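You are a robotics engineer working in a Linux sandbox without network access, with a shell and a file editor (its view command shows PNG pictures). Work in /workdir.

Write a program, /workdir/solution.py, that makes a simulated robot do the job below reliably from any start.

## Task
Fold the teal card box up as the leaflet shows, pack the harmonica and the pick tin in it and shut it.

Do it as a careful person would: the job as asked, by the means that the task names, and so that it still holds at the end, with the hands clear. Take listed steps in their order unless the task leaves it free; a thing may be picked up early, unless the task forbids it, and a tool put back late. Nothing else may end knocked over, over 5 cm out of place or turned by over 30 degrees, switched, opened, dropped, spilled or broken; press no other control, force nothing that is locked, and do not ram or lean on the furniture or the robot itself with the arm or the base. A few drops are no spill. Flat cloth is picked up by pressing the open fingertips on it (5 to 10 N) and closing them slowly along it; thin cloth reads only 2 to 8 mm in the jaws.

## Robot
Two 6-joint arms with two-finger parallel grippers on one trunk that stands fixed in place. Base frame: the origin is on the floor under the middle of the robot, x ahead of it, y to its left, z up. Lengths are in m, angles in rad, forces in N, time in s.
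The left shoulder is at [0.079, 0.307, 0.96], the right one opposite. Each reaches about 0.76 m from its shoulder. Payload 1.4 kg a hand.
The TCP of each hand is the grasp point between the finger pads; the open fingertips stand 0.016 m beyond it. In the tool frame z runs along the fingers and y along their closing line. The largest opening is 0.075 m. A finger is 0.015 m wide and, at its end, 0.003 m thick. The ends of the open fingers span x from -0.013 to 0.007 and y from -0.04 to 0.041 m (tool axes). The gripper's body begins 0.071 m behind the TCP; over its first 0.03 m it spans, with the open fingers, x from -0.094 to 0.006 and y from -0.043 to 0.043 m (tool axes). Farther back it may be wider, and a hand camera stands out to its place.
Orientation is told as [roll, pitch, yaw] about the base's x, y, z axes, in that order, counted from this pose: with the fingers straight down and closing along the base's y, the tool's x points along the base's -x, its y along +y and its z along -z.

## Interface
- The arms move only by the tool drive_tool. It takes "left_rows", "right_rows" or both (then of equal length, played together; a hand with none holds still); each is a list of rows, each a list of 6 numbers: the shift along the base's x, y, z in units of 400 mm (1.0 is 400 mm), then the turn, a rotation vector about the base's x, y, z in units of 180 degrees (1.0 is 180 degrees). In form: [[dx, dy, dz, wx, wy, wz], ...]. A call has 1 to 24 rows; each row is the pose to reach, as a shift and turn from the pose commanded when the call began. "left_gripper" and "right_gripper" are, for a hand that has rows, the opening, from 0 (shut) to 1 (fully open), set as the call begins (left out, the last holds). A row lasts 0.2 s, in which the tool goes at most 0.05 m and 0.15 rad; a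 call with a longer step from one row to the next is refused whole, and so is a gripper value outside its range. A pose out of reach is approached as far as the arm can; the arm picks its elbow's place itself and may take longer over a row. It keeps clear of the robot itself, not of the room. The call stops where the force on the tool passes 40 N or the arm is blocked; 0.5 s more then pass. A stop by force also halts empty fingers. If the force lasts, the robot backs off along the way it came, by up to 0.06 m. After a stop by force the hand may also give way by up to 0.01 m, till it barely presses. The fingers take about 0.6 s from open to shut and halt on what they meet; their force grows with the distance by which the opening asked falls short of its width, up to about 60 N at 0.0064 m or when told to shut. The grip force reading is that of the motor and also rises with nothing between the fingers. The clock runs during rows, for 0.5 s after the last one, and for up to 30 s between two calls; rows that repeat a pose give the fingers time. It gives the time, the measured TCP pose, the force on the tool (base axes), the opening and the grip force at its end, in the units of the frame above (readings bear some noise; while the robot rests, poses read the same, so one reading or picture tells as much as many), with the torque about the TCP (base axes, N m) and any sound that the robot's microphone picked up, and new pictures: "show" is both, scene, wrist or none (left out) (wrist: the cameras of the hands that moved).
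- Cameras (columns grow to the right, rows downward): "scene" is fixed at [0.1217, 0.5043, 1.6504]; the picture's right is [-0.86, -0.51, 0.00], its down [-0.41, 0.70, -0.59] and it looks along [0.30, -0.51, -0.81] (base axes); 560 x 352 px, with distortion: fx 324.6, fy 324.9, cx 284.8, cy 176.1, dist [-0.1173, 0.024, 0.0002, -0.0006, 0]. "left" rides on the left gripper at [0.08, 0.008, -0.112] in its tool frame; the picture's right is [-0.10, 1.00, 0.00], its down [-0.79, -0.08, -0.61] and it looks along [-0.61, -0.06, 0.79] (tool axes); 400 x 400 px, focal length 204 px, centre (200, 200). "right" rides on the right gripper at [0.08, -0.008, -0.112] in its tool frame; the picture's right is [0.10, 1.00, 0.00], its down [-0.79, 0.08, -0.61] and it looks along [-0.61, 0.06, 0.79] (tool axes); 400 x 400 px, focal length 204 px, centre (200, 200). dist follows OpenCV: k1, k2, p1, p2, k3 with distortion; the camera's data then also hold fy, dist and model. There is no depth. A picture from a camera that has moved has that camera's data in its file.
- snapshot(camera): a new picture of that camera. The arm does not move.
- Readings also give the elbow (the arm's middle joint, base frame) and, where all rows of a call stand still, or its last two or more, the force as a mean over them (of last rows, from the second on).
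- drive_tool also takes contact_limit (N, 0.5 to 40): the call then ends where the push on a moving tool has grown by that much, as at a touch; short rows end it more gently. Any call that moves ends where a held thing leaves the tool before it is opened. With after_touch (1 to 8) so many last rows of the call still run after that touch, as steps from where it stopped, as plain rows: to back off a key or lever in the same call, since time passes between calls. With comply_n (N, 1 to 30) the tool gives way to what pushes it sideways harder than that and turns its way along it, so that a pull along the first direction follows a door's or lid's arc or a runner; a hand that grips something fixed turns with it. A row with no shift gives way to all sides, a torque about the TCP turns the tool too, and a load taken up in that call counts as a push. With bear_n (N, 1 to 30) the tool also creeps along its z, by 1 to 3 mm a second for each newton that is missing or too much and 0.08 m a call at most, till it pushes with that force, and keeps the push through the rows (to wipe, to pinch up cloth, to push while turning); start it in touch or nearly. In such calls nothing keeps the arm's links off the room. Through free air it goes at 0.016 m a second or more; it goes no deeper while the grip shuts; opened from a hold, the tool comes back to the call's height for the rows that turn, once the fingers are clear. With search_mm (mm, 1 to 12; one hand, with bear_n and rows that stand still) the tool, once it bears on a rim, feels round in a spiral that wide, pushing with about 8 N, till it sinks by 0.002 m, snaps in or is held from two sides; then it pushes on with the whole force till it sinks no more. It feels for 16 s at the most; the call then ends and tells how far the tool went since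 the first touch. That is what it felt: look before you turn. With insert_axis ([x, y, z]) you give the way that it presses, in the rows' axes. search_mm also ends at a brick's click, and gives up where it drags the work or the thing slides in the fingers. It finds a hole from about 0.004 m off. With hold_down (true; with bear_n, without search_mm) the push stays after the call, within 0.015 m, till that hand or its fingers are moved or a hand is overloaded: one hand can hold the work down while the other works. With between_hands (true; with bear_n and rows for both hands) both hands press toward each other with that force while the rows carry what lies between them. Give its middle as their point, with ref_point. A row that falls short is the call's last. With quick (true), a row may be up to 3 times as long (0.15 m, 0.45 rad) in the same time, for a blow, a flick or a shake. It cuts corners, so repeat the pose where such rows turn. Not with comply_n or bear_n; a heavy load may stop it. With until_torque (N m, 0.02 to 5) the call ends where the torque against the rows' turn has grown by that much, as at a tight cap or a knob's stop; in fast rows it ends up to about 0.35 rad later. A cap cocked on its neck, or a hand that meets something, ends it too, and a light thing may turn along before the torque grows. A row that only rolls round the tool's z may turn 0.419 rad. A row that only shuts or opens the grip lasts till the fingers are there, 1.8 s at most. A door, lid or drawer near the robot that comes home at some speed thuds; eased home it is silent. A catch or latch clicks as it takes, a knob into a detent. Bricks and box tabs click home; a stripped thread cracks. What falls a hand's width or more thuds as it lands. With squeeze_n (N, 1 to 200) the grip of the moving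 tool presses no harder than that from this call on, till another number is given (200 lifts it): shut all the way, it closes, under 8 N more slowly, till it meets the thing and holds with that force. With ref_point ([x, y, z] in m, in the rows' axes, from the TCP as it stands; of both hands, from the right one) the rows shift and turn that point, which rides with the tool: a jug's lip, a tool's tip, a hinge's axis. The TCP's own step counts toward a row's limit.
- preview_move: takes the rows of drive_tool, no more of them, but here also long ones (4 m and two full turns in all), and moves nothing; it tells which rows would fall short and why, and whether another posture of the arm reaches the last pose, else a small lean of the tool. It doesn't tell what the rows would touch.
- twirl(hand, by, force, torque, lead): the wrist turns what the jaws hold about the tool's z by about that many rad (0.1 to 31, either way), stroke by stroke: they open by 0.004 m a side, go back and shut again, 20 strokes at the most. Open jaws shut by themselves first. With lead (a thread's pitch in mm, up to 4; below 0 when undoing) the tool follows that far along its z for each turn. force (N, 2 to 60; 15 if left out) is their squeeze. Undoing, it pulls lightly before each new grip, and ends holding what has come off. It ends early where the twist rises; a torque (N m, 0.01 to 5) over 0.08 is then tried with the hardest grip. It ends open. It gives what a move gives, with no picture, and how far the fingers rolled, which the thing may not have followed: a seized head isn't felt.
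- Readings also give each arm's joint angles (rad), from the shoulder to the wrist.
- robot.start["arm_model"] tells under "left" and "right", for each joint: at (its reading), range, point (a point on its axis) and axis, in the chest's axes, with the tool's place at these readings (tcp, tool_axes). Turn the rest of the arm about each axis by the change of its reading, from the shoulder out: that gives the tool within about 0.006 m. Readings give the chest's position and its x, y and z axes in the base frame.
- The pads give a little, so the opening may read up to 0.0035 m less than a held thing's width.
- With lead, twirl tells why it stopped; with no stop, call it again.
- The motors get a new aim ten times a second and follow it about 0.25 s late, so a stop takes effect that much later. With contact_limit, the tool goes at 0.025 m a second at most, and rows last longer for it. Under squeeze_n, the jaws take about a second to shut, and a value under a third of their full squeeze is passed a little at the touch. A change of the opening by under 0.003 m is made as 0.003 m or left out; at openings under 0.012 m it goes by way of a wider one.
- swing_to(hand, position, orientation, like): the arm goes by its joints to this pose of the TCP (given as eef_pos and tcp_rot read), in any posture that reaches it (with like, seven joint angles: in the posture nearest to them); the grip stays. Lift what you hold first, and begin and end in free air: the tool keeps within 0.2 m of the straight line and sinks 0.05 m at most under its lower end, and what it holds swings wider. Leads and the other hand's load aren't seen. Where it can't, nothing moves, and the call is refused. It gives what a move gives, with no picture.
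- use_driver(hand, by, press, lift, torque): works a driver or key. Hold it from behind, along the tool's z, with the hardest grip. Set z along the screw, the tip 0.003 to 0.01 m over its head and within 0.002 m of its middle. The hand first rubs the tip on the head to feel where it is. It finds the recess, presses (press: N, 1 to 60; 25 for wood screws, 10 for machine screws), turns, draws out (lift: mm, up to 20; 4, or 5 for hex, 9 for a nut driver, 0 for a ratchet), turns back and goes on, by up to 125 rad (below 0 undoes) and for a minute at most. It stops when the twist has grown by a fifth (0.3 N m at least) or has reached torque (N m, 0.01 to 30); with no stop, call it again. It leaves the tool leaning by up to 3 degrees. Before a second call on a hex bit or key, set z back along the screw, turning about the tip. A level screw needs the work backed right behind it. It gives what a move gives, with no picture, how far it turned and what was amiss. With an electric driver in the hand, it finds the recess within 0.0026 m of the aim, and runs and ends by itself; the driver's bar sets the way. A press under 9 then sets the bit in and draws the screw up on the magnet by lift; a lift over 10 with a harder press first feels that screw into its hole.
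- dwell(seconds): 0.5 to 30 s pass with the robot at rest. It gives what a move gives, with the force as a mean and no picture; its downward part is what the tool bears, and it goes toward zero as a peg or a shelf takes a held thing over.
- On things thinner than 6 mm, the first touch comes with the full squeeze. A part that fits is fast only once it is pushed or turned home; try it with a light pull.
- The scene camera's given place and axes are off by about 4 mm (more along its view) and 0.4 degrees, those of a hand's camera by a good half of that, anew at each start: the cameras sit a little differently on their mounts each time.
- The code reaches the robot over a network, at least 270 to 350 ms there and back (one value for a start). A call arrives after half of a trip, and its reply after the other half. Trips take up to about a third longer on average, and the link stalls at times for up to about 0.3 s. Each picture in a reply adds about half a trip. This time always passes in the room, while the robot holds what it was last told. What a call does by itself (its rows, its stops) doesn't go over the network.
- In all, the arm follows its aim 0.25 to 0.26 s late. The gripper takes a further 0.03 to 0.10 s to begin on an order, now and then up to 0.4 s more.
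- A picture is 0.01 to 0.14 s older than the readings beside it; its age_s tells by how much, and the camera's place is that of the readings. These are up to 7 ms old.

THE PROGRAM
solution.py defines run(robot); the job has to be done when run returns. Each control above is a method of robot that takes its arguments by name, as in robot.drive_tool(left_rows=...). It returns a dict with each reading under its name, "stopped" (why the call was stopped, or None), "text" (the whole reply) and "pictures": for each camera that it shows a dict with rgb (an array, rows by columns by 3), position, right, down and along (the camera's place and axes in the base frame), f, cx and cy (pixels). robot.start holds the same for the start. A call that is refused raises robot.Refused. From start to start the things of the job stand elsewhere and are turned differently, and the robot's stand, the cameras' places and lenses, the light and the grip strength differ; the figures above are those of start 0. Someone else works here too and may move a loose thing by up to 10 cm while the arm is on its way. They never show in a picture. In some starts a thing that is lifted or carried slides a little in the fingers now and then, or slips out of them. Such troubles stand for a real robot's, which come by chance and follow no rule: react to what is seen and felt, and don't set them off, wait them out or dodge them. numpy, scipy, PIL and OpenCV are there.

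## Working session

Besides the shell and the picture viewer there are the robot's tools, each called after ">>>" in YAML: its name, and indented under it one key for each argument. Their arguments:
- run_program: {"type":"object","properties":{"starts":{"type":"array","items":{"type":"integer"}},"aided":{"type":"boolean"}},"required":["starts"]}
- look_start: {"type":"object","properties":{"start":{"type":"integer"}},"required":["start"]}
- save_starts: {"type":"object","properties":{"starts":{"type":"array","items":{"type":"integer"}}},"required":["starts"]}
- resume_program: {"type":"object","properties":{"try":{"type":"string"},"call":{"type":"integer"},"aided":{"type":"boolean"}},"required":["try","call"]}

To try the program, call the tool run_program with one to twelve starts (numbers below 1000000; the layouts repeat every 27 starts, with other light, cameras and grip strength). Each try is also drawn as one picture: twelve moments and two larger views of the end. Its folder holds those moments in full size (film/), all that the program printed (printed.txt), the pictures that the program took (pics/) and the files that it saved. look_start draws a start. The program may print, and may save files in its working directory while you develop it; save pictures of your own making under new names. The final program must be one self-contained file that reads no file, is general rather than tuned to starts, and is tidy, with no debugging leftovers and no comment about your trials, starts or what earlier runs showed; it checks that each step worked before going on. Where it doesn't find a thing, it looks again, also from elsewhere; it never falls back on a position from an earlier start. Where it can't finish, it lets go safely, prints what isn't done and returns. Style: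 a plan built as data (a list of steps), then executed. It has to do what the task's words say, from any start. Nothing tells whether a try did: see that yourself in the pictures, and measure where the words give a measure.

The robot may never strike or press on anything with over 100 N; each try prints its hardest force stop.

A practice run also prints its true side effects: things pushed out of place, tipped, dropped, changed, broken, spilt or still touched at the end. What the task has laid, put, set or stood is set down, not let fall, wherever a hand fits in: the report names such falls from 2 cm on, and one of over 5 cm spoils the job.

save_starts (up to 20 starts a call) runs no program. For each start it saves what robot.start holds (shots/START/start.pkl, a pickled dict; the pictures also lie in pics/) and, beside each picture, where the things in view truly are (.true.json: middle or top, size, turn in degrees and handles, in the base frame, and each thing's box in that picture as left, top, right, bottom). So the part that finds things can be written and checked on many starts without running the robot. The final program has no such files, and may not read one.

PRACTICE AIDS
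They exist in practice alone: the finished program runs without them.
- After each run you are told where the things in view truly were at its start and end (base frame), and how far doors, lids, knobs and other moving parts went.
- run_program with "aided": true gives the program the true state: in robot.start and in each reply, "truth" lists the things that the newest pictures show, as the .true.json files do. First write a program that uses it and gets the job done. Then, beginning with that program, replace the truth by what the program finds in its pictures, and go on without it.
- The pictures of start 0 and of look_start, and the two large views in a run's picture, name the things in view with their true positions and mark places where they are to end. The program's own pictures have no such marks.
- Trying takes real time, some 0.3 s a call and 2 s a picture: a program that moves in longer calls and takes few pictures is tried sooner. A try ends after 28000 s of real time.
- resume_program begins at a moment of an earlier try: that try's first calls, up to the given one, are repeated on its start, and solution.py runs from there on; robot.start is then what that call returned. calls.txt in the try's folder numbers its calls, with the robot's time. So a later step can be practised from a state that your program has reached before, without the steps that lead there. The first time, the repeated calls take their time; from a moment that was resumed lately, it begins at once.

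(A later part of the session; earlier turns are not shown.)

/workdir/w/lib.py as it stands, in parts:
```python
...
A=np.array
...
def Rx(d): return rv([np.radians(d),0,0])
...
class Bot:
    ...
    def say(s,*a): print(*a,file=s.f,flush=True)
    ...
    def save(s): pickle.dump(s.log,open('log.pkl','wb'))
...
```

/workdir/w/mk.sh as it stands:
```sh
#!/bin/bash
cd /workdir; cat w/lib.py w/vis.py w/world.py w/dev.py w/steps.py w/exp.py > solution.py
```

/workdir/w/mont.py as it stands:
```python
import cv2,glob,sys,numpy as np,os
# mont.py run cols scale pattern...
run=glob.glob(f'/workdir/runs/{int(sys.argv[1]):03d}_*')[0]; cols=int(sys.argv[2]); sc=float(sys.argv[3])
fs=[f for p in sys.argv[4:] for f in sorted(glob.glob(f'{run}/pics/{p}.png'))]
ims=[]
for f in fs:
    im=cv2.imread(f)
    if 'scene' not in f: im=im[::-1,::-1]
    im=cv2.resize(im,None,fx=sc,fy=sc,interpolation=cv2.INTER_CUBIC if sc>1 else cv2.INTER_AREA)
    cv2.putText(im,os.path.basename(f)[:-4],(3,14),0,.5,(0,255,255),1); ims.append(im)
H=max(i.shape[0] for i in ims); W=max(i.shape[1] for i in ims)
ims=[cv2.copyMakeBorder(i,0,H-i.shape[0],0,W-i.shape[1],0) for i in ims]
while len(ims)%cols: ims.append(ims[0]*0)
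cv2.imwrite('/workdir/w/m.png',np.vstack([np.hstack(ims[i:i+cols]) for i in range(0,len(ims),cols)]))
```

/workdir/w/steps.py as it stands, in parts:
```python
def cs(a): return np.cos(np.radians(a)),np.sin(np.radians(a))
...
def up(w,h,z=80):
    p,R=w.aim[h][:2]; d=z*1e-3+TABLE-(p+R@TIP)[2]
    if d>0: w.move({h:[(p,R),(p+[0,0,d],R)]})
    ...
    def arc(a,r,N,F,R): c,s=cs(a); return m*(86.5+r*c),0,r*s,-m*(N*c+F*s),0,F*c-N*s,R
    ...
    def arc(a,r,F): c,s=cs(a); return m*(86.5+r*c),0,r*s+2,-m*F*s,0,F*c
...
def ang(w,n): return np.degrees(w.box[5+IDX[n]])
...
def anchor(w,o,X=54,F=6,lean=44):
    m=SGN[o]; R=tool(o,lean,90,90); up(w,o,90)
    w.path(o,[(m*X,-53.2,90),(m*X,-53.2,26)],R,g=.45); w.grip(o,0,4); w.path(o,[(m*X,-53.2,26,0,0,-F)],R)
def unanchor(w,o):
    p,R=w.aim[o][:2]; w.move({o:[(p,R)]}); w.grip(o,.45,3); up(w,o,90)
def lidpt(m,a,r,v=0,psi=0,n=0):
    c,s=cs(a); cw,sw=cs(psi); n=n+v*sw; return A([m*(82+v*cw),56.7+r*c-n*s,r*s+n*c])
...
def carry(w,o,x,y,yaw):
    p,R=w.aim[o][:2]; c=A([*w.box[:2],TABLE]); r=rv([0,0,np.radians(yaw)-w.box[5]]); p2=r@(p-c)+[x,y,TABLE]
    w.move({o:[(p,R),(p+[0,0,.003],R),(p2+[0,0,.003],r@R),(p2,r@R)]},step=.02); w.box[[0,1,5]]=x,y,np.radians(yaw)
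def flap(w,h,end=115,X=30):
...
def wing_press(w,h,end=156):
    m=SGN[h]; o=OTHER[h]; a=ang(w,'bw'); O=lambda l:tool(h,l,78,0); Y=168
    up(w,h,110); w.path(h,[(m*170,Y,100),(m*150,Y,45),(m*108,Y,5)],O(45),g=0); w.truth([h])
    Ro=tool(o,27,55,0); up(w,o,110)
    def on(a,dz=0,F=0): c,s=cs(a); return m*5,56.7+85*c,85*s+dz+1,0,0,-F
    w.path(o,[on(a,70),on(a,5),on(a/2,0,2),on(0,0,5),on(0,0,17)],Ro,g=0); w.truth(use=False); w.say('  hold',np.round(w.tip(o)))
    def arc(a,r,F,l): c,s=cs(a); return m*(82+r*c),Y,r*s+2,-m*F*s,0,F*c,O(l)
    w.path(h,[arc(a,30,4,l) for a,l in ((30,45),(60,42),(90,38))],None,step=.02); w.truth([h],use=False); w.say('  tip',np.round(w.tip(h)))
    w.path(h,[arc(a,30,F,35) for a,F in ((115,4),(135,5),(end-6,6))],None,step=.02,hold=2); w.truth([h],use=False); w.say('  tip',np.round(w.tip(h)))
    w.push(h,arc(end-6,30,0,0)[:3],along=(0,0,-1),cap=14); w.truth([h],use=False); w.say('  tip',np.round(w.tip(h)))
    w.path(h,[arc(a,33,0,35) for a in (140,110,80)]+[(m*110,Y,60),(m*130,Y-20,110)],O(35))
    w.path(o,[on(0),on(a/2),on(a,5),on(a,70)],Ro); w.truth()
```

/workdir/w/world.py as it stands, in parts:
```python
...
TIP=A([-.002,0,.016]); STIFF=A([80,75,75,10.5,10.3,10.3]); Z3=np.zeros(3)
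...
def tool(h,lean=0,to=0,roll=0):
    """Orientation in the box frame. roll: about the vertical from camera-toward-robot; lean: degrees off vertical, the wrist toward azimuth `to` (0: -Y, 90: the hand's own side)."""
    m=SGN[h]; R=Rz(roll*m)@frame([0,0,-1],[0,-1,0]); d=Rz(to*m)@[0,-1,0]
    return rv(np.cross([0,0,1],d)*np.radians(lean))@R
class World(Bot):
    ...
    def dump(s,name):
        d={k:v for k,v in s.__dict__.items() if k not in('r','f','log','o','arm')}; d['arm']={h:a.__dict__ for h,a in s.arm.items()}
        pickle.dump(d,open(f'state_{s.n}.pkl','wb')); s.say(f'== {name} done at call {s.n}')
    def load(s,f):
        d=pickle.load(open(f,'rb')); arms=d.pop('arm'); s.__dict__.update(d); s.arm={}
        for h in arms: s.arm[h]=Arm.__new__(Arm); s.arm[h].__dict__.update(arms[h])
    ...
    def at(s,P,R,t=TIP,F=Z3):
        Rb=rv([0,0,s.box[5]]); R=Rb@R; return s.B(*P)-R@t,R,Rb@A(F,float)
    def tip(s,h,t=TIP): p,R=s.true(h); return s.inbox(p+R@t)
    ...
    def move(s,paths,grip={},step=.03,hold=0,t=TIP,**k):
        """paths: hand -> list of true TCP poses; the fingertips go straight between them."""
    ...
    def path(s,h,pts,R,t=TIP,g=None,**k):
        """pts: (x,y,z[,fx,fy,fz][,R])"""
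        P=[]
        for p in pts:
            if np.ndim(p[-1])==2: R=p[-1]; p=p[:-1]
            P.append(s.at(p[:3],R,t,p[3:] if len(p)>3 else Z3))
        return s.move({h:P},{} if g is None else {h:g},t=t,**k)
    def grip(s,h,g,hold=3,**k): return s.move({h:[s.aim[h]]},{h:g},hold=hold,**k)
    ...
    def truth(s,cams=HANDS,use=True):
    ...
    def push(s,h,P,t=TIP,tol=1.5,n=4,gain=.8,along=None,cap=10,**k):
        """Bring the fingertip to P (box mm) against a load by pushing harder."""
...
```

>>> resume_program:
  try: "041_start3"
  call: 241
  aided: true

```text
start 3: the program ran to its end; ended at 447 s after 41 calls; force stops 0; side effects: none; picture: runs/053_start3/film.png
truly, at the start (base frame, m): teal card box middle [0.485, -0.059, 0.751], turned -90.0 degrees; harmonica middle [0.492, 0.273, 0.76], turned 141.0 degrees; teal card box inside top [0.487, -0.059, 0.753], turned -90.0 degrees; pick tin middle [0.522, -0.254, 0.759], turned -83.0 degrees; teal card box right front ear middle [0.402, -0.168, 0.751], turned to -0.0 degrees (shut 90.0, open 0.0); red plug middle [0.612, -0.483, 0.757], turned 90.0 degrees; red plug middle [0.612, -0.441, 0.757], turned 90.0 degrees; green plug middle [0.612, -0.524, 0.757], turned 90.0 degrees; green plug middle [0.612, -0.566, 0.757], turned 90.0 degrees
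truly, at the end (base frame, m): teal card box middle [0.358, -0.002, 0.751], turned -90.0 degrees; harmonica middle [0.492, 0.273, 0.76], turned 141.0 degrees; teal card box inside top [0.36, -0.002, 0.753], turned -90.0 degrees; pick tin middle [0.522, -0.254, 0.759], turned -83.0 degrees; teal card box lid middle [0.505, -0.003, 0.793], turned to 0.0 degrees (shut 90.0, open 0.0); teal card box left lid wing middle [0.501, 0.08, 0.809], turned to 86.4 degrees (shut 90.0, open 0.0); teal card box lid flap middle [0.569, -0.004, 0.822], turned to 0.3 degrees (shut 90.0, open 0.0); teal card box right lid wing middle [0.499, -0.086, 0.809], turned to 86.3 degrees (shut 90.0, open 0.0); teal card box back wall middle [0.436, -0.003, 0.761], turned to 24.7 degrees (shut 90.0, open 0.0); teal card box right back ear middle [0.414, -0.063, 0.775], turned to 83.8 degrees (shut 90.0, open 0.0); teal card box left back ear middle [0.414, 0.058, 0.775], turned to 85.3 degrees (shut 90.0, open 0.0); teal card box right side middle [0.358, -0.089, 0.775], turned to 89.9 degrees (shut 90.0, open 0.0); teal card box left side middle [0.359, 0.085, 0.775], turned to 89.2 degrees (shut 90.0, open 0.0); teal card box wall top middle [0.305, -0.002, 0.799], turned to 90.2 degrees (shut 90.0, open 0.0); teal card box inner wall middle [0.309, -0.002, 0.775], turned to 88.9 degrees (shut 90.0, open 0.0); orange t-shirt middle [0.735, 0.369, 0.784], its own corners (two of the hem, then the upper outer ends) [[0.814, 0.373, 0.751], [0.744, 0.361, 0.751], [0.681, 0.464, 0.751], [0.788, 0.307, 0.751]], the middle of its top edge [0.654, 0.381, 0.76], 17% lying open
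truly, parts that move: teal card box right front ear turns from 90 (shut) to 0 (open) degrees: -0 at the start, -0 to -0 on the way, -0 at the end; teal card box left side turns from 90 (shut) to 0 (open) degrees: 89.3 at the start, 89.2 to 89.3 on the way, 89.2 at the end; teal card box right side turns from 90 (shut) to 0 (open) degrees: 90 at the start, 89.9 to 90 on the way, 89.9 at the end; teal card box left back ear turns from 90 (shut) to 0 (open) degrees: 85.4 at the start, 85.3 to 85.4 on the way, 85.3 at the end; teal card box right back ear turns from 90 (shut) to 0 (open) degrees: 84.1 at the start, 83.8 to 84.1 on the way, 83.8 at the end; teal card box wall top turns from 90 (shut) to 0 (open) degrees: 91 at the start, 90.2 to 91.1 on the way, 90.2 at the end; teal card box inner wall turns from 90 (shut) to 0 (open) degrees: 88.2 at the start, 88.2 to 89.5 on the way, 88.9 at the end; teal card box front wall turns from 90 (shut) to 0 (open) degrees: 89.4 at the start, 89.4 to 89.5 on the way, 89.4 at the end
```

```bash
cd /workdir && w/L
```

```text
/workdir/runs/053_start3
#242 r 130,-1,121 e -0,-1,1 F -1,-4,-1 w30.0 
#243 l -90,-31,109 e 0,-1,-1 F -3,-6,-2 w30.1 
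#244 l -55,-50,28 e -1,3,2 F -2,-3,3 w34.1 
#245 l -55,-51,28 e -1,2,2 F -0,-0,2 w8.8 
#246 l -55,-51,28 e -1,2,2 F -1,-0,1 w8.8 
#247 l -100,-77,27 e 2,2,1 F 0,3,3 w8.8 
#248 l -52,-51,28 e 2,3,1 F 0,1,0 w8.7 
#249 l -53,-51,28 e 1,3,1 F 1,0,1 w33.7 
#250 l -54,-54,87 e 0,-1,-3 F -0,-1,-3 w33.7 
#251 l -90,29,131 e 0,-1,1 F -2,-5,-2 w33.7 
   T ls=89 lbe=85 rs=90 lfe=90 wt=90 rbe=84 iw=89 fw=89 bw=26 ([0.365, -0.003, 0.751], -90.0, 0)
== placed done at call 253
#254 r 105,164,8 e -3,-4,3 F 1,-6,3 w0.0 
   T rbe=84 ls=89 lbe=85 bw=26 lfe=90 wt=90 rs=90 iw=89 ([0.365, -0.003, 0.751], -90.0, 0)
#256 l -0,134,-3 e 46,53,77 F 0,-0,20 w0.0 
   T rlw=27 bw=23 rbe=84 lbe=85 llw=1 rs=90 ls=89 wt=90 ([0.366, 0.001, 0.774], -91.0, 23)
  hold [ -0. 134.  -3.]
#259 r 81,165,28 e 17,1,-12 F 4,-10,-0 w0.0 
   T rlw=88 bw=23 rbe=84 lbe=85 llw=1 rs=90 ls=89 wt=90 ([0.366, 0.001, 0.774], -91.0, 23)
  tip [ 81. 165.  28.]
#261 r 53,166,11 e 1,11,15 F 1,-1,5 w0.0 
   T rlw=158 bw=23 rbe=84 lbe=85 llw=1 rs=90 wt=90 ([0.366, 0.001, 0.774], -91.0, 23)
  tip [ 53. 166.  11.]
   T rlw=158 bw=23 rbe=84 lbe=85 llw=1 rs=90 wt=90 ([0.366, 0.001, 0.774], -91.0, 23)
  tip [ 53. 166.  11.]
#264 r 131,149,109 e 1,1,-1 F -1,4,-1 w0.0 
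#265 l 4,130,103 e -1,-3,-5 F -2,-1,-2 w0.0 
   T rlw=86 bw=24 llw=1 rbe=84 lbe=85 rs=90 wt=90 ls=89 ([0.361, 0.001, 0.751], -91.0, 0)
== wing done at call 267
#268 l 6,134,106 e -0,-3,-4 F -1,-1,-3 w0.0 
#269 l -110,169,11 e -2,1,6 F -0,1,0 w0.0 
   T llw=1 rlw=86 lbe=85 bw=24 rbe=84 ls=89 wt=90 ([0.361, 0.001, 0.751], -91.0, 0)
#271 r -1,134,-1 e -48,54,76 F -1,1,18 w0.0 
   T llw=25 bw=24 rlw=86 rbe=84 lbe=85 ls=89 wt=90 ([0.364, -0.002, 0.775], -90.0, 24)
  hold [ -1. 134.  -1.]
#274 l -80,168,30 e -16,4,-10 F -5,-9,-0 w0.0 
   T llw=94 bw=24 rlw=86 rbe=84 lbe=85 rs=90 ls=89 wt=90 ([0.364, -0.002, 0.775], -90.0, 24)
  tip [-80. 168.  30.]
#276 l -47,165,14 e 5,11,18 F -1,-1,4 w0.0 
   T llw=157 bw=24 rlw=86 rbe=84 lbe=85 rs=90 ls=89 wt=90 ([0.364, -0.002, 0.775], -90.0, 24)
  tip [-47. 165.  14.]
   T llw=157 bw=24 rlw=86 rbe=84 lbe=85 rs=90 ls=89 wt=90 ([0.364, -0.002, 0.775], -90.0, 24)
  tip [-47. 165.  14.]
#279 l -129,148,109 e 1,0,-1 F 1,8,-0 w0.0 
#280 r -3,132,100 e 2,-2,-5 F 2,-1,-2 w0.0 
   T llw=86 rlw=86 bw=25 rbe=84 lbe=85 rs=90 ls=89 wt=90 ([0.358, -0.002, 0.751], -90.0, 0)
== wing2 done at call 282
```

```bash
cd /workdir && python3 - <<'E'
s=open('w/steps.py').read()
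s=s.replace("""((115,4),(135,5),(end-6,6))],None,step=.02,hold=2); w.truth([h],use=False); w.say('  tip',np.round(w.tip(h)))
    w.push(h,arc(end-6,30,0,0)[:3],along=(0,0,-1),cap=14); w.truth([h],use=False)""","""((115,4),(135,5),(155,7),(176,12))],None,step=.02,hold=2); w.truth([h],use=False)""")
s=s.replace("for a in (140,110,80)]+[(m*110,Y,60)","for a in (165,140,110,80)]+[(m*110,Y,60)")
open('w/steps.py','w').write(s)
E
cat > w/exp.py <<'E'
def run(robot):
    w=World(robot); w.load('/workdir/runs/053_start3/state_253.pkl')
    wing_press(w,'right'); w.dump('wing')
    wing_press(w,'left'); w.dump('wing2')
    w.path('left',[(-150,60,130)],tool('left',35,85,45))
    anchor(w,'right',X=50,F=3); w.truth(); w.dump('anchored'); flap(w,'left'); w.dump('flap')
    w.save()
E
w/mk.sh
```

```text
(no output)
```

>>> resume_program:
  try: "053_start3"
  call: 253
  aided: true

```text
start 3: the program ran to its end; ended at 485 s after 48 calls; force stops 0; side effects: gift box front is still touched; gift box inner is still touched; picture: runs/054_start3/film.png
truly, at the start (base frame, m): teal card box middle [0.485, -0.059, 0.751], turned -90.0 degrees; harmonica middle [0.492, 0.273, 0.76], turned 141.0 degrees; teal card box inside top [0.487, -0.059, 0.753], turned -90.0 degrees; pick tin middle [0.522, -0.254, 0.759], turned -83.0 degrees; teal card box right front ear middle [0.402, -0.168, 0.751], turned to -0.0 degrees (shut 90.0, open 0.0); red plug middle [0.612, -0.483, 0.757], turned 90.0 degrees; red plug middle [0.612, -0.441, 0.757], turned 90.0 degrees; green plug middle [0.612, -0.524, 0.757], turned 90.0 degrees; green plug middle [0.612, -0.566, 0.757], turned 90.0 degrees
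truly, at the end (base frame, m): teal card box middle [0.358, -0.001, 0.752], turned -90.0 degrees; harmonica middle [0.492, 0.273, 0.76], turned 141.0 degrees; teal card box inside top [0.36, -0.001, 0.753], turned -90.0 degrees; pick tin middle [0.522, -0.254, 0.759], turned -83.0 degrees; teal card box right front ear middle [0.304, -0.058, 0.775], turned to 89.6 degrees (shut 90.0, open 0.0); teal card box right side middle [0.357, -0.088, 0.775], turned to 89.7 degrees (shut 90.0, open 0.0); teal card box wall top middle [0.305, -0.001, 0.799], turned to 90.1 degrees (shut 90.0, open 0.0); teal card box inner wall middle [0.308, -0.001, 0.775], turned to 90.4 degrees (shut 90.0, open 0.0); teal card box front wall middle [0.301, -0.001, 0.775], turned to 89.5 degrees (shut 90.0, open 0.0); teal card box lid flap middle [0.526, -0.003, 0.867], turned to 58.9 degrees (shut 90.0, open 0.0); teal card box right back ear middle [0.413, -0.062, 0.775], turned to 85.6 degrees (shut 90.0, open 0.0); teal card box left lid wing middle [0.482, 0.078, 0.83], turned to 95.4 degrees (shut 90.0, open 0.0); teal card box lid middle [0.49, -0.002, 0.815], turned to 0.8 degrees (shut 90.0, open 0.0); teal card box back wall middle [0.433, -0.002, 0.767], turned to 39.6 degrees (shut 90.0, open 0.0); teal card box left side middle [0.359, 0.086, 0.775], turned to 89.2 degrees (shut 90.0, open 0.0); teal card box right lid wing middle [0.481, -0.083, 0.83], turned to 95.3 degrees (shut 90.0, open 0.0)
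truly, parts that move: teal card box right front ear turns from 90 (shut) to 0 (open) degrees: -0 at the start, -0 to 89.6 on the way, 89.6 at the end; teal card box left side turns from 90 (shut) to 0 (open) degrees: 89.3 at the start, 89.2 to 89.3 on the way, 89.2 at the end; teal card box right side turns from 90 (shut) to 0 (open) degrees: 90 at the start, 89.7 to 90 on the way, 89.7 at the end; teal card box left back ear turns from 90 (shut) to 0 (open) degrees: 85.4 at the start, 85.2 to 89 on the way, 86 at the end; teal card box right back ear turns from 90 (shut) to 0 (open) degrees: 84.1 at the start, 83.7 to 89 on the way, 85.6 at the end; teal card box wall top turns from 90 (shut) to 0 (open) degrees: 91 at the start, 90.1 to 91.1 on the way, 90.1 at the end; teal card box inner wall turns from 90 (shut) to 0 (open) degrees: 88.2 at the start, 88.2 to 90.5 on the way, 90.4 at the end; teal card box front wall turns from 90 (shut) to 0 (open) degrees: 89.4 at the start, 89.4 to 90 on the way, 89.5 at the end
```

```bash
cd /workdir && w/L
```

```text
/workdir/runs/054_start3
#254 r 106,164,8 e -2,-4,3 F 1,1,1 w0.0 
   T rbe=84 ls=89 lbe=85 bw=26 wt=90 rs=90 fw=89 ([0.365, -0.003, 0.751], -90.0, 0)
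#256 l -1,134,-3 e 45,53,77 F 0,0,21 w0.0 
   T rlw=28 bw=24 rbe=84 lbe=85 llw=1 rs=90 ls=89 wt=90 ([0.365, 0.001, 0.774], -90.0, 24)
  hold [ -1. 134.  -3.]
#259 r 83,165,25 e 19,1,-15 F 3,-0,-1 w0.0 
   T rlw=83 bw=24 rbe=84 lbe=85 llw=1 rs=90 wt=90 ([0.365, 0.001, 0.774], -90.0, 24)
  tip [ 83. 165.  25.]
#261 r 58,165,1 e -17,28,55 F 2,-2,12 w0.0 
   T rlw=172 bw=24 rbe=84 lbe=85 llw=1 rs=90 wt=90 ([0.365, 0.001, 0.774], -90.0, 24)
  tip [ 58. 165.   1.]
#263 r 132,149,108 e 2,1,-2 F 0,7,-1 w0.0 
#264 l 4,130,102 e -1,-4,-6 F -4,-4,-2 w0.0 
   T rlw=95 bw=24 llw=1 rbe=84 lbe=85 rs=90 wt=90 ls=89 ([0.36, 0.001, 0.751], -90.0, 0)
== wing done at call 266
#267 l 9,136,106 e -0,-3,-4 F -0,-0,-1 w0.0 
#268 l -109,169,11 e -1,1,6 F -1,-6,2 w0.0 
   T llw=1 rlw=95 lbe=85 bw=24 rbe=84 ls=89 wt=90 ([0.36, 0.001, 0.751], -90.0, 0)
#270 r 0,135,-1 e -45,55,76 F -0,0,18 w0.0 
   T llw=20 bw=24 rlw=95 rbe=84 lbe=85 ls=89 wt=90 ([0.363, -0.001, 0.774], -90.0, 24)
  hold [  0. 135.  -1.]
#273 l -79,169,32 e -16,4,-8 F -3,1,-1 w0.0 
   T llw=92 bw=24 rlw=95 rbe=84 lbe=85 ls=89 rs=90 wt=90 ([0.363, -0.001, 0.774], -90.0, 24)
  tip [-79. 169.  32.]
#275 l -52,165,1 e 23,28,55 F -1,1,11 w0.0 
   T llw=172 bw=24 rlw=95 rbe=84 lbe=85 ls=89 wt=90 ([0.363, -0.001, 0.775], -90.0, 24)
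  tip [-52. 165.   1.]
#277 l -128,151,110 e 2,3,-0 F 1,3,-2 w0.0 
#278 r -3,132,101 e 2,-1,-5 F 1,-0,-1 w0.0 
   T llw=96 rlw=95 bw=25 rbe=84 lbe=85 rs=90 ls=89 wt=90 ([0.358, -0.001, 0.751], -90.0, 0)
== wing2 done at call 280
#281 l -151,60,129 e -1,0,-1 F -1,-6,-1 w0.0 
#282 r 50,-52,28 e -0,1,2 F -1,-1,2 w34.0 
#283 r 50,-53,27 e -0,0,1 F -1,-0,2 w8.7 
#284 r 49,-54,26 e -9,7,9 F 3,-4,6 w8.7 
   T rs=90 wt=90 iw=90 fw=90 rbe=84 llw=96 bw=24 ls=89 lbe=85 rlw=95 rfe=90 ([0.358, -0.001, 0.752], -90.0, 0)
== anchored done at call 286
#287 l -149,60,165 e 1,-0,-5 F -1,-2,-1 w0.0 
#288 l -28,214,55 e 2,-1,5 F 1,4,2 w60.4 
   T rfe=90 rs=90 wt=90 iw=90 fw=90 llw=96 rbe=84 rlw=95 bw=20 ls=89 ([0.358, -0.001, 0.752], -90.0, 0)
#290 l -28,42,164 e 2,9,0 F 2,6,2 w60.5 
   T rfe=90 lf=2 rs=90 wt=90 iw=90 fw=90 llw=95 l=10 rbe=89 rlw=95 bw=77 lbe=89 ([0.358, -0.001, 0.752], -90.0, 0)
#292 l -29,45,166 e 1,2,2 F -1,-2,-1 w41.6 
#293 l -29,53,166 e 1,1,2 F -1,-1,-0 w22.6 
#294 l -29,64,166 e 1,1,2 F 1,5,1 w2.0 
  !! hands 25 5 [-179.  -24.  -96.]
#295 l -30,127,124 e -0,0,-2 F -1,1,1 w2.0 
   T rfe=90 lf=114 llw=95 rs=90 l=6 wt=90 iw=90 fw=90 rbe=87 lbe=86 bw=49 rlw=95 ([0.358, -0.001, 0.752], -90.0, 0)
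#297 l -29,150,128 e 1,-2,1 F -3,-9,-0 w2.0 
#298 l -29,152,129 e 1,-0,2 F -0,-0,0 w22.0 
   T rfe=90 lf=59 rs=90 wt=90 iw=90 fw=90 llw=95 rbe=86 rlw=95 bw=42 lbe=86 ([0.358, -0.001, 0.752], -90.0, 0)
#300 l -30,133,176 e 0,-2,-3 F -1,0,-4 w22.0 
   T rfe=90 rs=90 wt=90 iw=90 fw=90 lf=59 rbe=86 llw=95 bw=40 ls=89 rlw=95 ([0.358, -0.001, 0.752], -90.0, 0)
== flap done at call 301
```

```bash
cd /workdir && cat >> w/steps.py <<'E'
def turn(w):
    anchor(w,'left',X=20,F=0,lean=22); carry(w,'left',.385,-.02,0); unanchor(w,'left')
SHUT_X=50; SHUT_T=A([-.002,-.0405,.016])
def shut_o(a): return Rx(-a)@tool('left',5,90,90)
def over(b,H,V,u=72,dy=0):
    c,s=cs(b); return (SHUT_X,56.7-u*c+s+dy,47.3+u*s+c,0,-H,-V,shut_o(np.interp(b,(0,20,45,60),(12,28,47,50))))
def lower_lid(w):
    h,o='left','right'; a0=ang(w,'bw'); t=SHUT_T; X=SHUT_X; R=Rx(50)@tool(o,0,90,-90)
    def show(): w.truth([h]); w.say('   tip',np.round(w.tip(h,t)))
    def back(a,F,n=0):
        P=lidpt(1,a,118,n=-n); c,s=cs(a); return (X,P[1],P[2],0,-F*s,F*c,shut_o(np.interp(a,(40,60),(44,50))))
    up(w,h,180); w.path(h,[(X,180,180,shut_o(40))],None,t,g=1)
    w.path(o,[(86.5,-30,110),(86.5,-14,60)],R,g=0); w.path(o,[(86.5,-14,48),(86.5,-14,48,1,0,-14)],R); w.truth([o])
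    w.path(h,[(X,195,100,shut_o(44)),back(a0,0,14)],None,t); show()
    w.path(h,[back(a,1.5) for a in np.linspace(a0+5,90,4)],None,t,step=.02); show()
    for b in (75,60,50,42):
        c,s=cs(b); w.path(h,[over(b,4.3*s-(b<45),4.3*c+(b<45))],None,t,step=.015); show()
    w.dump('over')
    w.path(o,[(86.5,-14,48),(88,-26,58),(100,-85,85)],R); show(); w.truth([o])
E
cat > w/exp.py <<'E'
def run(robot):
    w=World(robot); w.load('/workdir/runs/054_start3/state_301.pkl')
    unanchor(w,'right'); w.path('right',[(160,-40,150)],tool('right',30,90,45)); w.path('left',[(-60,-30,170)],tool('left',25,90,90))
    turn(w); w.truth(); w.dump('turned')
    lower_lid(w); w.dump('low')
    w.save()
E
w/mk.sh
```

```text
(no output)
```

>>> resume_program:
  try: "054_start3"
  call: 301
  aided: true

```text
start 3: the program crashed; ended at 502 s after 9 calls; force stops 0; side effects: gift box front is still touched; gift box inner is still touched; picture: runs/055_start3/film.png
truly, at the start (base frame, m): teal card box middle [0.485, -0.059, 0.751], turned -90.0 degrees; harmonica middle [0.492, 0.273, 0.76], turned 141.0 degrees; teal card box inside top [0.487, -0.059, 0.753], turned -90.0 degrees; pick tin middle [0.522, -0.254, 0.759], turned -83.0 degrees; teal card box right front ear middle [0.402, -0.168, 0.751], turned to -0.0 degrees (shut 90.0, open 0.0); red plug middle [0.612, -0.483, 0.757], turned 90.0 degrees; red plug middle [0.612, -0.441, 0.757], turned 90.0 degrees; green plug middle [0.612, -0.524, 0.757], turned 90.0 degrees; green plug middle [0.612, -0.566, 0.757], turned 90.0 degrees
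truly, at the end (base frame, m): teal card box middle [0.389, -0.004, 0.752], turned -32.0 degrees; harmonica middle [0.492, 0.273, 0.76], turned 141.0 degrees; teal card box inside top [0.39, -0.003, 0.754], turned -32.0 degrees; pick tin middle [0.522, -0.254, 0.759], turned -83.0 degrees; teal card box wall top middle [0.361, -0.05, 0.799], turned to 89.3 degrees (shut 90.0, open 0.0); teal card box inner wall middle [0.362, -0.047, 0.776], turned to 91.3 degrees (shut 90.0, open 0.0); teal card box front wall middle [0.359, -0.052, 0.776], turned to 89.5 degrees (shut 90.0, open 0.0); teal card box left side middle [0.315, 0.042, 0.775], turned to 89.2 degrees (shut 90.0, open 0.0); teal card box left back ear middle [0.367, 0.074, 0.775], turned to 85.9 degrees (shut 90.0, open 0.0); teal card box right side middle [0.462, -0.05, 0.776], turned to 89.7 degrees (shut 90.0, open 0.0); teal card box back wall middle [0.429, 0.059, 0.767], turned to 38.6 degrees (shut 90.0, open 0.0); teal card box right back ear middle [0.469, 0.011, 0.776], turned to 85.4 degrees (shut 90.0, open 0.0); teal card box left lid wing middle [0.386, 0.144, 0.828], turned to 95.4 degrees (shut 90.0, open 0.0); teal card box lid middle [0.459, 0.109, 0.814], turned to 0.6 degrees (shut 90.0, open 0.0); teal card box right lid wing middle [0.523, 0.059, 0.829], turned to 95.2 degrees (shut 90.0, open 0.0); teal card box lid flap middle [0.479, 0.141, 0.865], turned to 58.9 degrees (shut 90.0, open 0.0)
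truly, parts that move: teal card box right front ear turns from 90 (shut) to 0 (open) degrees: -0 at the start, -0 to -0 on the way, -0 at the end; teal card box left side turns from 90 (shut) to 0 (open) degrees: 89.3 at the start, 89.2 to 89.3 on the way, 89.2 at the end; teal card box left back ear turns from 90 (shut) to 0 (open) degrees: 85.3 at the start, 85.2 to 89 on the way, 85.9 at the end; teal card box right side turns from 90 (shut) to 0 (open) degrees: 90 at the start, 89.7 to 90 on the way, 89.7 at the end; teal card box left front ear turns from 90 (shut) to 0 (open) degrees: 89.6 at the start, 89.6 to 89.6 on the way, 89.6 at the end; teal card box wall top turns from 90 (shut) to 0 (open) degrees: 90.2 at the start, 89.3 to 90.2 on the way, 89.3 at the end; teal card box right back ear turns from 90 (shut) to 0 (open) degrees: 84.1 at the start, 83.7 to 89 on the way, 85.4 at the end; teal card box left lid wing turns from 90 (shut) to 0 (open) degrees: 0.3 at the start, 0.3 to 172 on the way, 95.4 at the end
Traceback (most recent call last):
  File "solution.py", line 669, in run
    turn(w); w.truth(); w.dump('turned')
    ~~~~^^^
  File "solution.py", line 648, in turn
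    anchor(w,'left',X=20,F=0,lean=22); carry(w,'left',.385,-.02,0); unanchor(w,'left')
                                       ~~~~~^^^^^^^^^^^^^^^^^^^^^^
  File "solution.py", line 583, in carry
    w.move({o:[(p,R),(p+[0,0,.003],R),(p2+[0,0,.003],r@R),(p2,r@R)]},step=.02); w.box[[0,1,5]]=x,y,np.radians(yaw)
    ~~~~~~^^^^^^^^^^^^^^^^^^^^^^^^^^^^^^^^^^^^^^^^^^^^^^^^^^^^^^^^^^^^^^^^^^^^
  File "solution.py", line 448, in move
    return _move(s,paths,grip,**k)
  File "solution.py", line 353, in move
    return s.rows({h:s.toread(h,v+[v[-1]]*hold) for h,v in out.items()},grip,**k)
           ~~~~~~^^^^^^^^^^^^^^^^^^^^^^^^^^^^^^^^^^^^^^^^^^^^^^^^^^^^^^^^^^^^^^^^
  File "solution.py", line 82, in rows
    if 'out of reach' in o['text']: s.save(); raise RuntimeError('stopped')
                                              ^^^^^^^^^^^^^^^^^^^^^^^^^^^^^
RuntimeError: stopped
```

```bash
cd /workdir && w/L
```

```text
/workdir/runs/055_start3
#302 r 49,-52,27 e -1,1,1 F 1,-1,1 w8.7 
#303 r 48,-51,27 e -2,2,1 F -0,-1,2 w33.7 
#304 r 51,-55,87 e 1,-2,-3 F -1,1,-2 w33.7 
#305 r 159,-42,151 e -1,-2,1 F -0,-0,-1 w33.7 
#306 l -59,-28,171 e 1,2,1 F 2,4,2 w22.0 
#307 l -18,-53,30 e 2,0,4 F -1,1,2 w34.0 
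#308 l -19,-54,30 e 1,-0,4 F 1,-0,1 w8.8 
#309 l -19,-54,30 e 1,-0,4 F 0,0,1 w8.8 
  !! hands 18 3 [ -83.  -49. -213.]
#310 l 39,-15,31 e -37,-20,4 F -4,-3,1 w8.8  left hand out of reach, approached as far as the arm can: row 11 (row 11: the arm would meet the other arm; short by 0.005 m and 0.07 rad)
    ~~~~~~^^^^^^^^^^^^^^^^^^^^^^^^^^^^^^^^^^^^^^^^^^^^^^^^^^^^^^^^^^^^^^^^^^^^
  File "solution.py", line 448, in move
    return _move(s,paths,grip,**k)
  File "solution.py", line 353, in move
    return s.rows({h:s.toread(h,v+[v[-1]]*hold) for h,v in out.items()},grip,**k)
           ~~~~~~^^^^^^^^^^^^^^^^^^^^^^^^^^^^^^^^^^^^^^^^^^^^^^^^^^^^^^^^^^^^^^^^
  File "solution.py", line 82, in rows
    if 'out of reach' in o['text']: s.save(); raise RuntimeError('stopped')
```

```bash
cd /workdir && sed -i "s/w.path('right',\[(160,-40,150)\]/w.path('right',[(250,0,140)]/" w/exp.py && w/mk.sh
```

```text
(no output)
```

>>> resume_program:
  try: "054_start3"
  call: 301
  aided: true

```text
start 3: the program ran to its end; ended at 535 s after 34 calls; force stops 0; side effects: gift box lid is still touched; picture: runs/056_start3/film.png
truly, at the start (base frame, m): teal card box middle [0.485, -0.059, 0.751], turned -90.0 degrees; harmonica middle [0.492, 0.273, 0.76], turned 141.0 degrees; teal card box inside top [0.487, -0.059, 0.753], turned -90.0 degrees; pick tin middle [0.522, -0.254, 0.759], turned -83.0 degrees; teal card box right front ear middle [0.402, -0.168, 0.751], turned to -0.0 degrees (shut 90.0, open 0.0); red plug middle [0.612, -0.483, 0.757], turned 90.0 degrees; red plug middle [0.612, -0.441, 0.757], turned 90.0 degrees; green plug middle [0.612, -0.524, 0.757], turned 90.0 degrees; green plug middle [0.612, -0.566, 0.757], turned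 90.0 degrees
truly, at the end (base frame, m): teal card box middle [0.385, -0.019, 0.751], turned 0.0 degrees; harmonica middle [0.492, 0.273, 0.76], turned 141.0 degrees; teal card box right lid wing middle [0.466, -0.014, 0.823], turned to 95.2 degrees (shut 90.0, open 0.0); teal card box lid middle [0.385, -0.001, 0.833], turned to 47.2 degrees (shut 90.0, open 0.0); teal card box right back ear middle [0.445, 0.034, 0.775], turned to 90.0 degrees (shut 90.0, open 0.0); teal card box back wall middle [0.385, 0.037, 0.775], turned to 90.5 degrees (shut 90.0, open 0.0); teal card box right side middle [0.472, -0.019, 0.775], turned to 89.9 degrees (shut 90.0, open 0.0); teal card box lid flap middle [0.385, -0.058, 0.862], turned to 58.9 degrees (shut 90.0, open 0.0); teal card box wall top middle [0.385, -0.073, 0.799], turned to 88.5 degrees (shut 90.0, open 0.0); teal card box front wall middle [0.385, -0.076, 0.775], turned to 89.4 degrees (shut 90.0, open 0.0); teal card box left side middle [0.298, -0.019, 0.775], turned to 89.2 degrees (shut 90.0, open 0.0); red plug middle [0.612, -0.441, 0.757], turned 90.0 degrees; red plug middle [0.612, -0.483, 0.757], turned 90.0 degrees; green plug middle [0.612, -0.524, 0.757], turned 90.0 degrees; box leaflet middle [0.923, -0.022, 0.883], turned -89.0 degrees; red patch lead middle [0.741, -0.462, 0.753]
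truly, parts that move: teal card box right front ear turns from 90 (shut) to 0 (open) degrees: -0 at the start, -0 to 89.6 on the way, 89.6 at the end; teal card box right side turns from 90 (shut) to 0 (open) degrees: 89.7 at the start, 89.7 to 89.9 on the way, 89.9 at the end; teal card box wall top turns from 90 (shut) to 0 (open) degrees: 90.1 at the start, 88.5 to 90.1 on the way, 88.5 at the end; teal card box inner wall turns from 90 (shut) to 0 (open) degrees: 90.4 at the start, 89.8 to 91.3 on the way, 90.6 at the end; teal card box front wall turns from 90 (shut) to 0 (open) degrees: 89.5 at the start, 89.4 to 89.6 on the way, 89.4 at the end; teal card box lid flap turns from 90 (shut) to 0 (open) degrees: 58.9 at the start, 58.9 to 58.9 on the way, 58.9 at the end; teal card box right back ear turns from 90 (shut) to 0 (open) degrees: 85.6 at the start, 85.4 to 90.1 on the way, 90 at the end; teal card box left lid wing turns from 90 (shut) to 0 (open) degrees: 95.4 at the start, 95.4 to 95.4 on the way, 95.4 at the end
```

```bash
cd /workdir && w/L
```

```text
/workdir/runs/056_start3
#302 r 49,-53,27 e -1,0,1 F 1,-4,2 w8.7 
#303 r 49,-53,27 e -1,0,1 F 0,-0,2 w33.7 
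#304 r 51,-55,87 e 1,-2,-3 F -1,1,-3 w33.7 
#305 r 246,-3,141 e -4,-3,1 F 2,4,0 w33.7 
#306 l -57,-29,172 e 3,1,2 F 2,4,1 w22.0 
#307 l -18,-53,31 e 2,0,5 F -2,-2,2 w34.0 
#308 l -19,-53,29 e 1,-0,3 F -0,-1,1 w8.8 
#309 l -19,-53,29 e 1,-0,3 F -1,-1,1 w8.8 
#310 l 70,6,30 e -2,-1,4 F -1,-1,1 w8.8 
#311 l -21,-51,30 e -0,2,4 F -1,3,1 w8.8 
#312 l -20,-52,30 e -0,1,4 F -1,2,1 w33.8 
#313 l -18,-53,86 e 2,0,-4 F -2,4,-2 w33.8 
   T wt=88 iw=91 fw=89 ls=89 rfe=90 lbe=86 rs=90 bw=38 rbe=85 llw=95 rlw=95 lf=59 ([0.386, -0.018, 0.751], 0.0, 0)
== turned done at call 315
#316 l -21,-55,177 e 0,0,-3 F -4,7,-4 w33.8 
#317 l 48,211,154 e -2,-0,0 F -9,-3,-1 w75.0 
#318 r 87,-14,64 e 1,0,4 F -2,-0,2 w0.0 
#319 r 94,-17,43 e 24,27,64 F 2,1,15 w0.0 
   T rs=90 lf=59 rbe=86 wt=88 iw=91 fw=89 rlw=95 bw=38 lbe=86 ls=89 ([0.386, -0.018, 0.752], 0.0, 0)
#321 l 50,190,38 e -1,3,4 F 4,1,1 w75.0 
   T rs=90 lf=59 rlw=95 rbe=86 wt=88 fw=89 bw=38 ls=89 ([0.386, -0.018, 0.752], 0.0, 0)
   tip [ 49. 161.  67.]
#323 l 47,81,86 e -2,3,-4 F -0,2,0 w75.0 
   T rs=90 l=6 rlw=95 rbe=89 wt=88 bw=88 lf=59 fw=89 ls=89 ([0.386, -0.018, 0.752], 0.0, 0)
   tip [ 47.  55. 117.]
#325 l 47,60,91 e 1,5,2 F 0,2,2 w74.9 
   T rs=90 l=16 rlw=95 rbe=90 lf=59 bw=91 wt=88 fw=89 ls=89 ([0.386, -0.018, 0.752], 0.0, 0)
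   tip [ 46.  34. 123.]
#327 l 46,44,82 e 2,3,6 F 0,2,1 w74.9 
   T rs=90 rlw=95 l=29 rbe=90 bw=91 wt=88 lf=59 fw=89 ls=89 ([0.386, -0.018, 0.752], 0.0, 0)
   tip [ 46.  18. 113.]
#329 l 47,33,74 e 3,-1,8 F -5,3,2 w75.0 
   T rlw=95 rs=90 l=40 rbe=90 bw=90 wt=88 lf=59 fw=89 ls=89 ([0.386, -0.018, 0.751], 0.0, 0)
   tip [ 46.   6. 105.]
#331 l 46,31,67 e 4,-4,15 F 3,-0,1 w75.0 
   T rlw=95 rs=90 l=48 rbe=90 bw=90 wt=88 lf=59 fw=89 ls=89 ([0.386, -0.018, 0.751], 0.0, 0)
   tip [46.  3. 95.]
== over done at call 332
#333 r 98,-84,79 e -1,1,-6 F -2,0,-1 w0.0 
   T rlw=95 l=47 rbe=90 bw=90 rs=90 lf=59 wt=88 fw=89 ls=89 ([0.385, -0.019, 0.751], 0.0, 0)
   tip [47.  4. 95.]
   T rlw=95 l=47 rbe=90 bw=90 rs=90 lf=59 wt=88 fw=89 ls=89 ([0.385, -0.019, 0.751], 0.0, 0)
== low done at call 335
```

```bash
cd /workdir && cat >> w/steps.py <<'E'
def flappt(b,phi,f=25,n=0):
    c,s=cs(b); cg,sg=cs(phi-b); return A([SHUT_X,56.7-103.2*c-f*cg-n*sg,47.3+103.2*s-f*sg+n*cg]),A([0,sg,-cg])
def tuck(w):
    h,o='left','right'; t=SHUT_T; R=Rx(48)@tool(o,0,90,-90)
    def show(): w.truth([o]); w.say('   tips',np.round(w.tip(h,t)),np.round(w.tip(o)))
    def both(b,phi,N,V,H=0,dy=0):
        P,d=flappt(b,phi,n=2); L=over(b,N*d[1]+H,V)
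        w.move({h:[w.at(L[:3],L[6],t,L[3:6])],o:[w.at(P,R,TIP,N*d)]},step=.015); show(); w.say('     aim',b,phi,np.round(L[:3]),np.round(P))
    w.path(o,[(SHUT_X,-85,120),tuple(flappt(43,59,n=14)[0])],R); show()
    both(40,72,3,3.5,1); both(35,88,5,3.5,.5); both(30,103,7,4); both(23,108,8,4.5); both(17,106,8,5)
    w.dump('tucked')
E
cat > w/exp.py <<'E'
def run(robot):
    w=World(robot); w.load('/workdir/runs/056_start3/state_335.pkl')
    tuck(w)
    w.save()
E
w/mk.sh
```

```text
(no output)
```

>>> resume_program:
  try: "056_start3"
  call: 335
  aided: true

```text
start 3: the program ran to its end; ended at 546 s after 12 calls; force stops 0; side effects: gift box back is still touched; gift box lid is still touched; gift box flap is still touched; picture: runs/057_start3/film.png
truly, at the start (base frame, m): teal card box middle [0.485, -0.059, 0.751], turned -90.0 degrees; harmonica middle [0.492, 0.273, 0.76], turned 141.0 degrees; teal card box inside top [0.487, -0.059, 0.753], turned -90.0 degrees; pick tin middle [0.522, -0.254, 0.759], turned -83.0 degrees; teal card box right front ear middle [0.402, -0.168, 0.751], turned to -0.0 degrees (shut 90.0, open 0.0); red plug middle [0.612, -0.483, 0.757], turned 90.0 degrees; red plug middle [0.612, -0.441, 0.757], turned 90.0 degrees; green plug middle [0.612, -0.524, 0.757], turned 90.0 degrees; green plug middle [0.612, -0.566, 0.757], turned 90.0 degrees
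truly, at the end (base frame, m): teal card box middle [0.385, -0.024, 0.751], turned 0.0 degrees; harmonica middle [0.492, 0.273, 0.76], turned 141.0 degrees; teal card box inside top [0.385, -0.023, 0.753], turned 0.0 degrees; pick tin middle [0.522, -0.254, 0.759], turned -83.0 degrees; teal card box lid flap middle [0.385, -0.056, 0.816], turned to 138.2 degrees (shut 90.0, open 0.0); teal card box right lid wing middle [0.466, -0.025, 0.801], turned to 95.2 degrees (shut 90.0, open 0.0); teal card box wall top middle [0.385, -0.078, 0.799], turned to 88.5 degrees (shut 90.0, open 0.0); teal card box lid middle [0.385, -0.017, 0.816], turned to 70.2 degrees (shut 90.0, open 0.0); teal card box right back ear middle [0.445, 0.029, 0.775], turned to 90.0 degrees (shut 90.0, open 0.0); teal card box inner wall middle [0.385, -0.074, 0.776], turned to 90.6 degrees (shut 90.0, open 0.0); teal card box front wall middle [0.385, -0.081, 0.775], turned to 89.4 degrees (shut 90.0, open 0.0); teal card box right side middle [0.472, -0.024, 0.775], turned to 89.9 degrees (shut 90.0, open 0.0); teal card box back wall middle [0.385, 0.032, 0.775], turned to 90.5 degrees (shut 90.0, open 0.0); teal card box left back ear middle [0.325, 0.029, 0.775], turned to 90.0 degrees (shut 90.0, open 0.0); teal card box left lid wing middle [0.305, -0.025, 0.801], turned to 95.4 degrees (shut 90.0, open 0.0); teal card box left side middle [0.298, -0.025, 0.775], turned to 89.2 degrees (shut 90.0, open 0.0)
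truly, parts that move: teal card box right front ear turns from 90 (shut) to 0 (open) degrees: -0 at the start, -0 to 89.6 on the way, 89.6 at the end; teal card box right side turns from 90 (shut) to 0 (open) degrees: 89.7 at the start, 89.7 to 89.9 on the way, 89.9 at the end; teal card box wall top turns from 90 (shut) to 0 (open) degrees: 90.1 at the start, 88.5 to 90.1 on the way, 88.5 at the end; teal card box inner wall turns from 90 (shut) to 0 (open) degrees: 90.4 at the start, 89.8 to 91.3 on the way, 90.6 at the end; teal card box front wall turns from 90 (shut) to 0 (open) degrees: 89.5 at the start, 89.4 to 89.6 on the way, 89.4 at the end; teal card box lid flap turns from 90 (shut) to 0 (open) degrees: 58.9 at the start, 58.9 to 138.4 on the way, 138.2 at the end; teal card box right back ear turns from 90 (shut) to 0 (open) degrees: 85.6 at the start, 85.4 to 90.1 on the way, 90 at the end; teal card box left lid wing turns from 90 (shut) to 0 (open) degrees: 95.4 at the start, 95.4 to 95.4 on the way, 95.4 at the end
```

```bash
cd /workdir && w/L; python3 w/mont.py 57 3 1 '*right'
```

```text
/workdir/runs/057_start3
#336 r 47,-45,122 e -3,1,-2 F 2,-1,0 w0.0 
   T lf=59 rlw=95 l=47 rbe=90 bw=90 rs=90 wt=88 iw=91 fw=89 lbe=90 llw=95 ls=89 ([0.385, -0.019, 0.751], 0.0, 0)
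   tips [48.  4. 94.] [ 47. -45. 122.]
#338 l 46,29,63 e 3,-1,7 F -6,3,2 w75.0 r 48,-44,99 e 1,-0,6 F 2,-1,3 w0.0 
   T lf=71 rlw=95 l=52 rbe=90 bw=90 wt=88 rs=90 iw=91 fw=89 lbe=90 llw=95 ls=89 ([0.385, -0.02, 0.751], 0.0, 0)
   tips [46.  1. 90.] [ 48. -43.  99.]
     aim 40 72 [50.  2. 94.] [ 50. -45. 102.]
  !! hands 16 0 [ 1. 16. 32.]
#340 l 46,28,60 e 3,7,3 F -7,6,2 w75.0 r 48,-42,86 e 2,-5,5 F 2,-2,1 w0.0 
   T lf=88 rlw=95 l=56 rbe=90 wt=88 bw=90 rs=90 iw=91 fw=89 lbe=90 llw=95 ls=89 ([0.385, -0.02, 0.751], 0.0, 0)
   tips [46. -3. 86.] [ 48. -42.  86.]
     aim 35 88 [50. -2. 89.] [ 50. -44.  88.]
  !! hands -2 0 [-6.  2. 11.]
#342 l 46,25,58 e 4,16,0 F -4,8,1 w75.0 r 48,-38,77 e 4,-13,-1 F -2,-4,2 w0.0 
   T lf=108 rlw=95 l=61 rbe=90 wt=88 bw=90 rs=90 iw=91 fw=89 lbe=90 llw=95 ls=89 ([0.385, -0.02, 0.751], 0.0, 0)
   tips [46. -7. 82.] [ 48. -38.  77.]
     aim 30 103 [50. -5. 84.] [ 50. -42.  76.]
  !! hands -3 0 [-9. -3. -4.]
#344 l 46,23,56 e 4,23,0 F -2,7,2 w75.0 r 49,-36,68 e 4,-16,-6 F -2,-5,2 w0.0 
   T lf=122 rlw=95 l=66 rbe=90 wt=88 bw=90 rs=90 iw=91 fw=89 lbe=90 llw=95 ls=89 ([0.385, -0.02, 0.751], 0.0, 0)
   tips [ 46. -12.  77.] [ 49. -36.  68.]
     aim 23 108 [50. -9. 76.] [ 50. -42.  63.]
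  !! hands -4 0 [-12.   4. -11.]
#346 l 46,18,53 e 4,21,3 F -5,7,3 w75.0 r 48,-35,59 e 3,-14,-8 F 6,-4,-2 w0.0 
   T lf=138 rlw=95 wt=88 l=70 rbe=90 iw=91 fw=89 rs=90 bw=90 lbe=90 llw=95 ls=89 ([0.385, -0.024, 0.751], 0.0, 0)
   tips [ 46. -15.  72.] [ 48. -31.  59.]
     aim 17 106 [ 50. -12.  69.] [ 50. -44.  53.]
== tucked done at call 347
```

View /workdir/w/m.png

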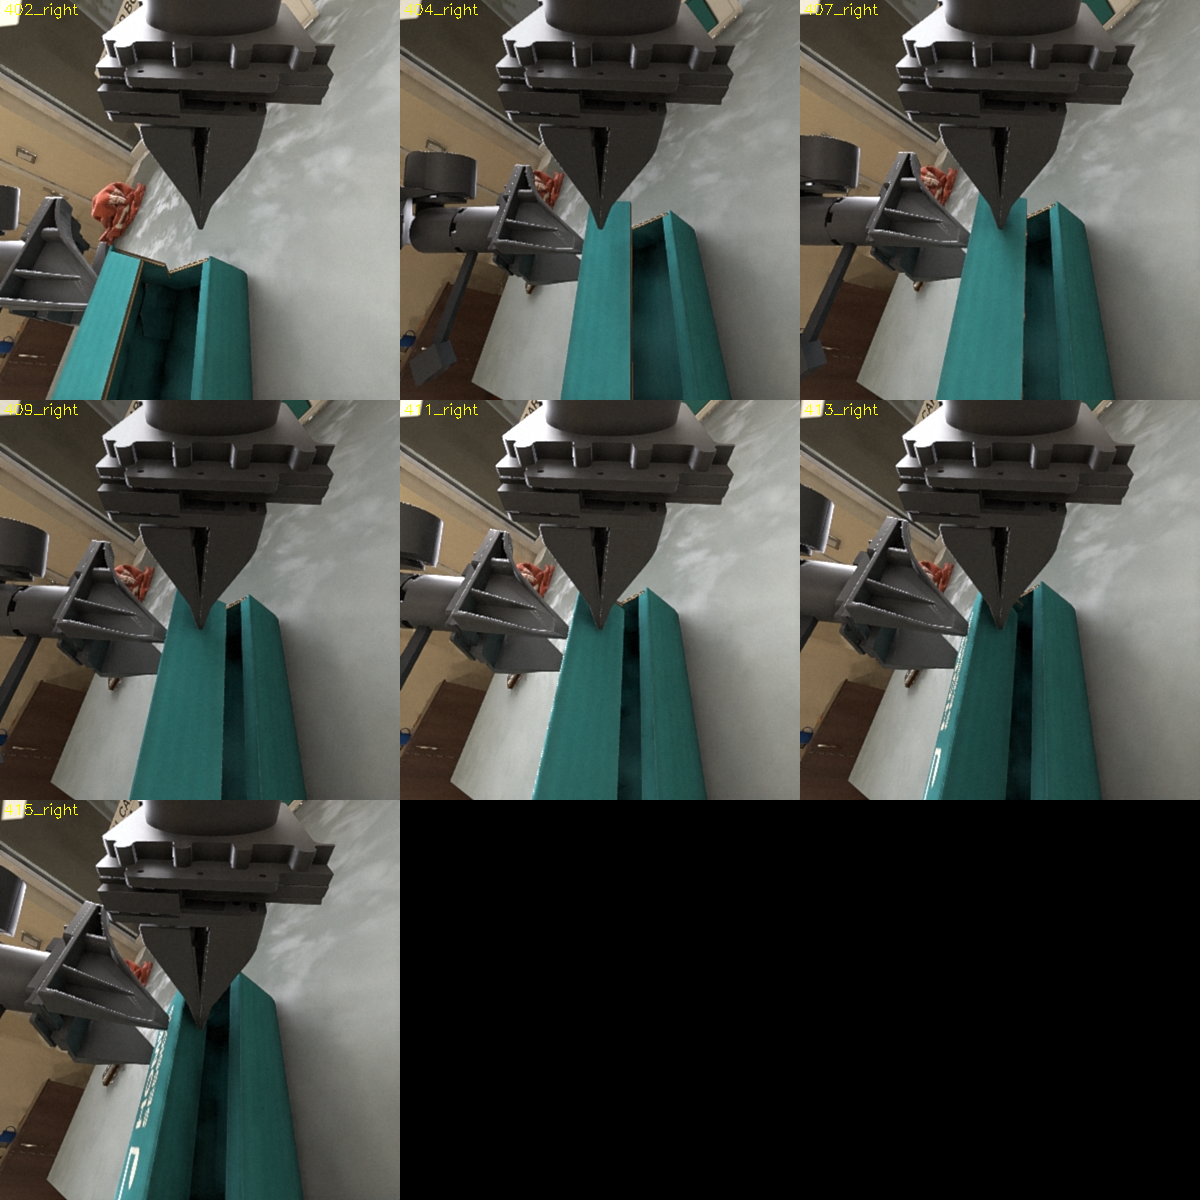

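```bash
cd /workdir && python3 - <<'E'
s=open('w/steps.py').read()
s=s.replace("""both(40,72,3,3.5,1); both(35,88,5,3.5,.5); both(30,103,7,4); both(23,108,8,4.5); both(17,106,8,5)
    w.dump('tucked')""","""both(40,72,3,3.5,1); both(35,88,4.5,3.5,.5); both(29,102,5,4); both(22,105,5,5); both(16,103,4.5,6)
    w.dump('tucked')
    def left(b,H,V): w.path(h,[over(b,H,V)],None,t,step=.015); show()
    P=flappt(16,103,n=2)[0]; L=over(10,0,6)
    w.move({h:[w.at(L[:3],L[6],t,L[3:6])],o:[w.at(P+(0,-25,15),R)]},step=.015); show()
    left(0,0,7); left(0,0,14); w.dump('pressed'); w.grip(h,1,15); show()
    w.path(h,[over(0,0,0),over(0,0,0,dy=5)[:2]+(60,shut_o(12)),(SHUT_X,10,130,shut_o(15))],None,t,step=.01); show(); w.grip(h,1,20); show()""")
open('w/steps.py','w').write(s)
E
w/mk.sh
```

```text
(no output)
```

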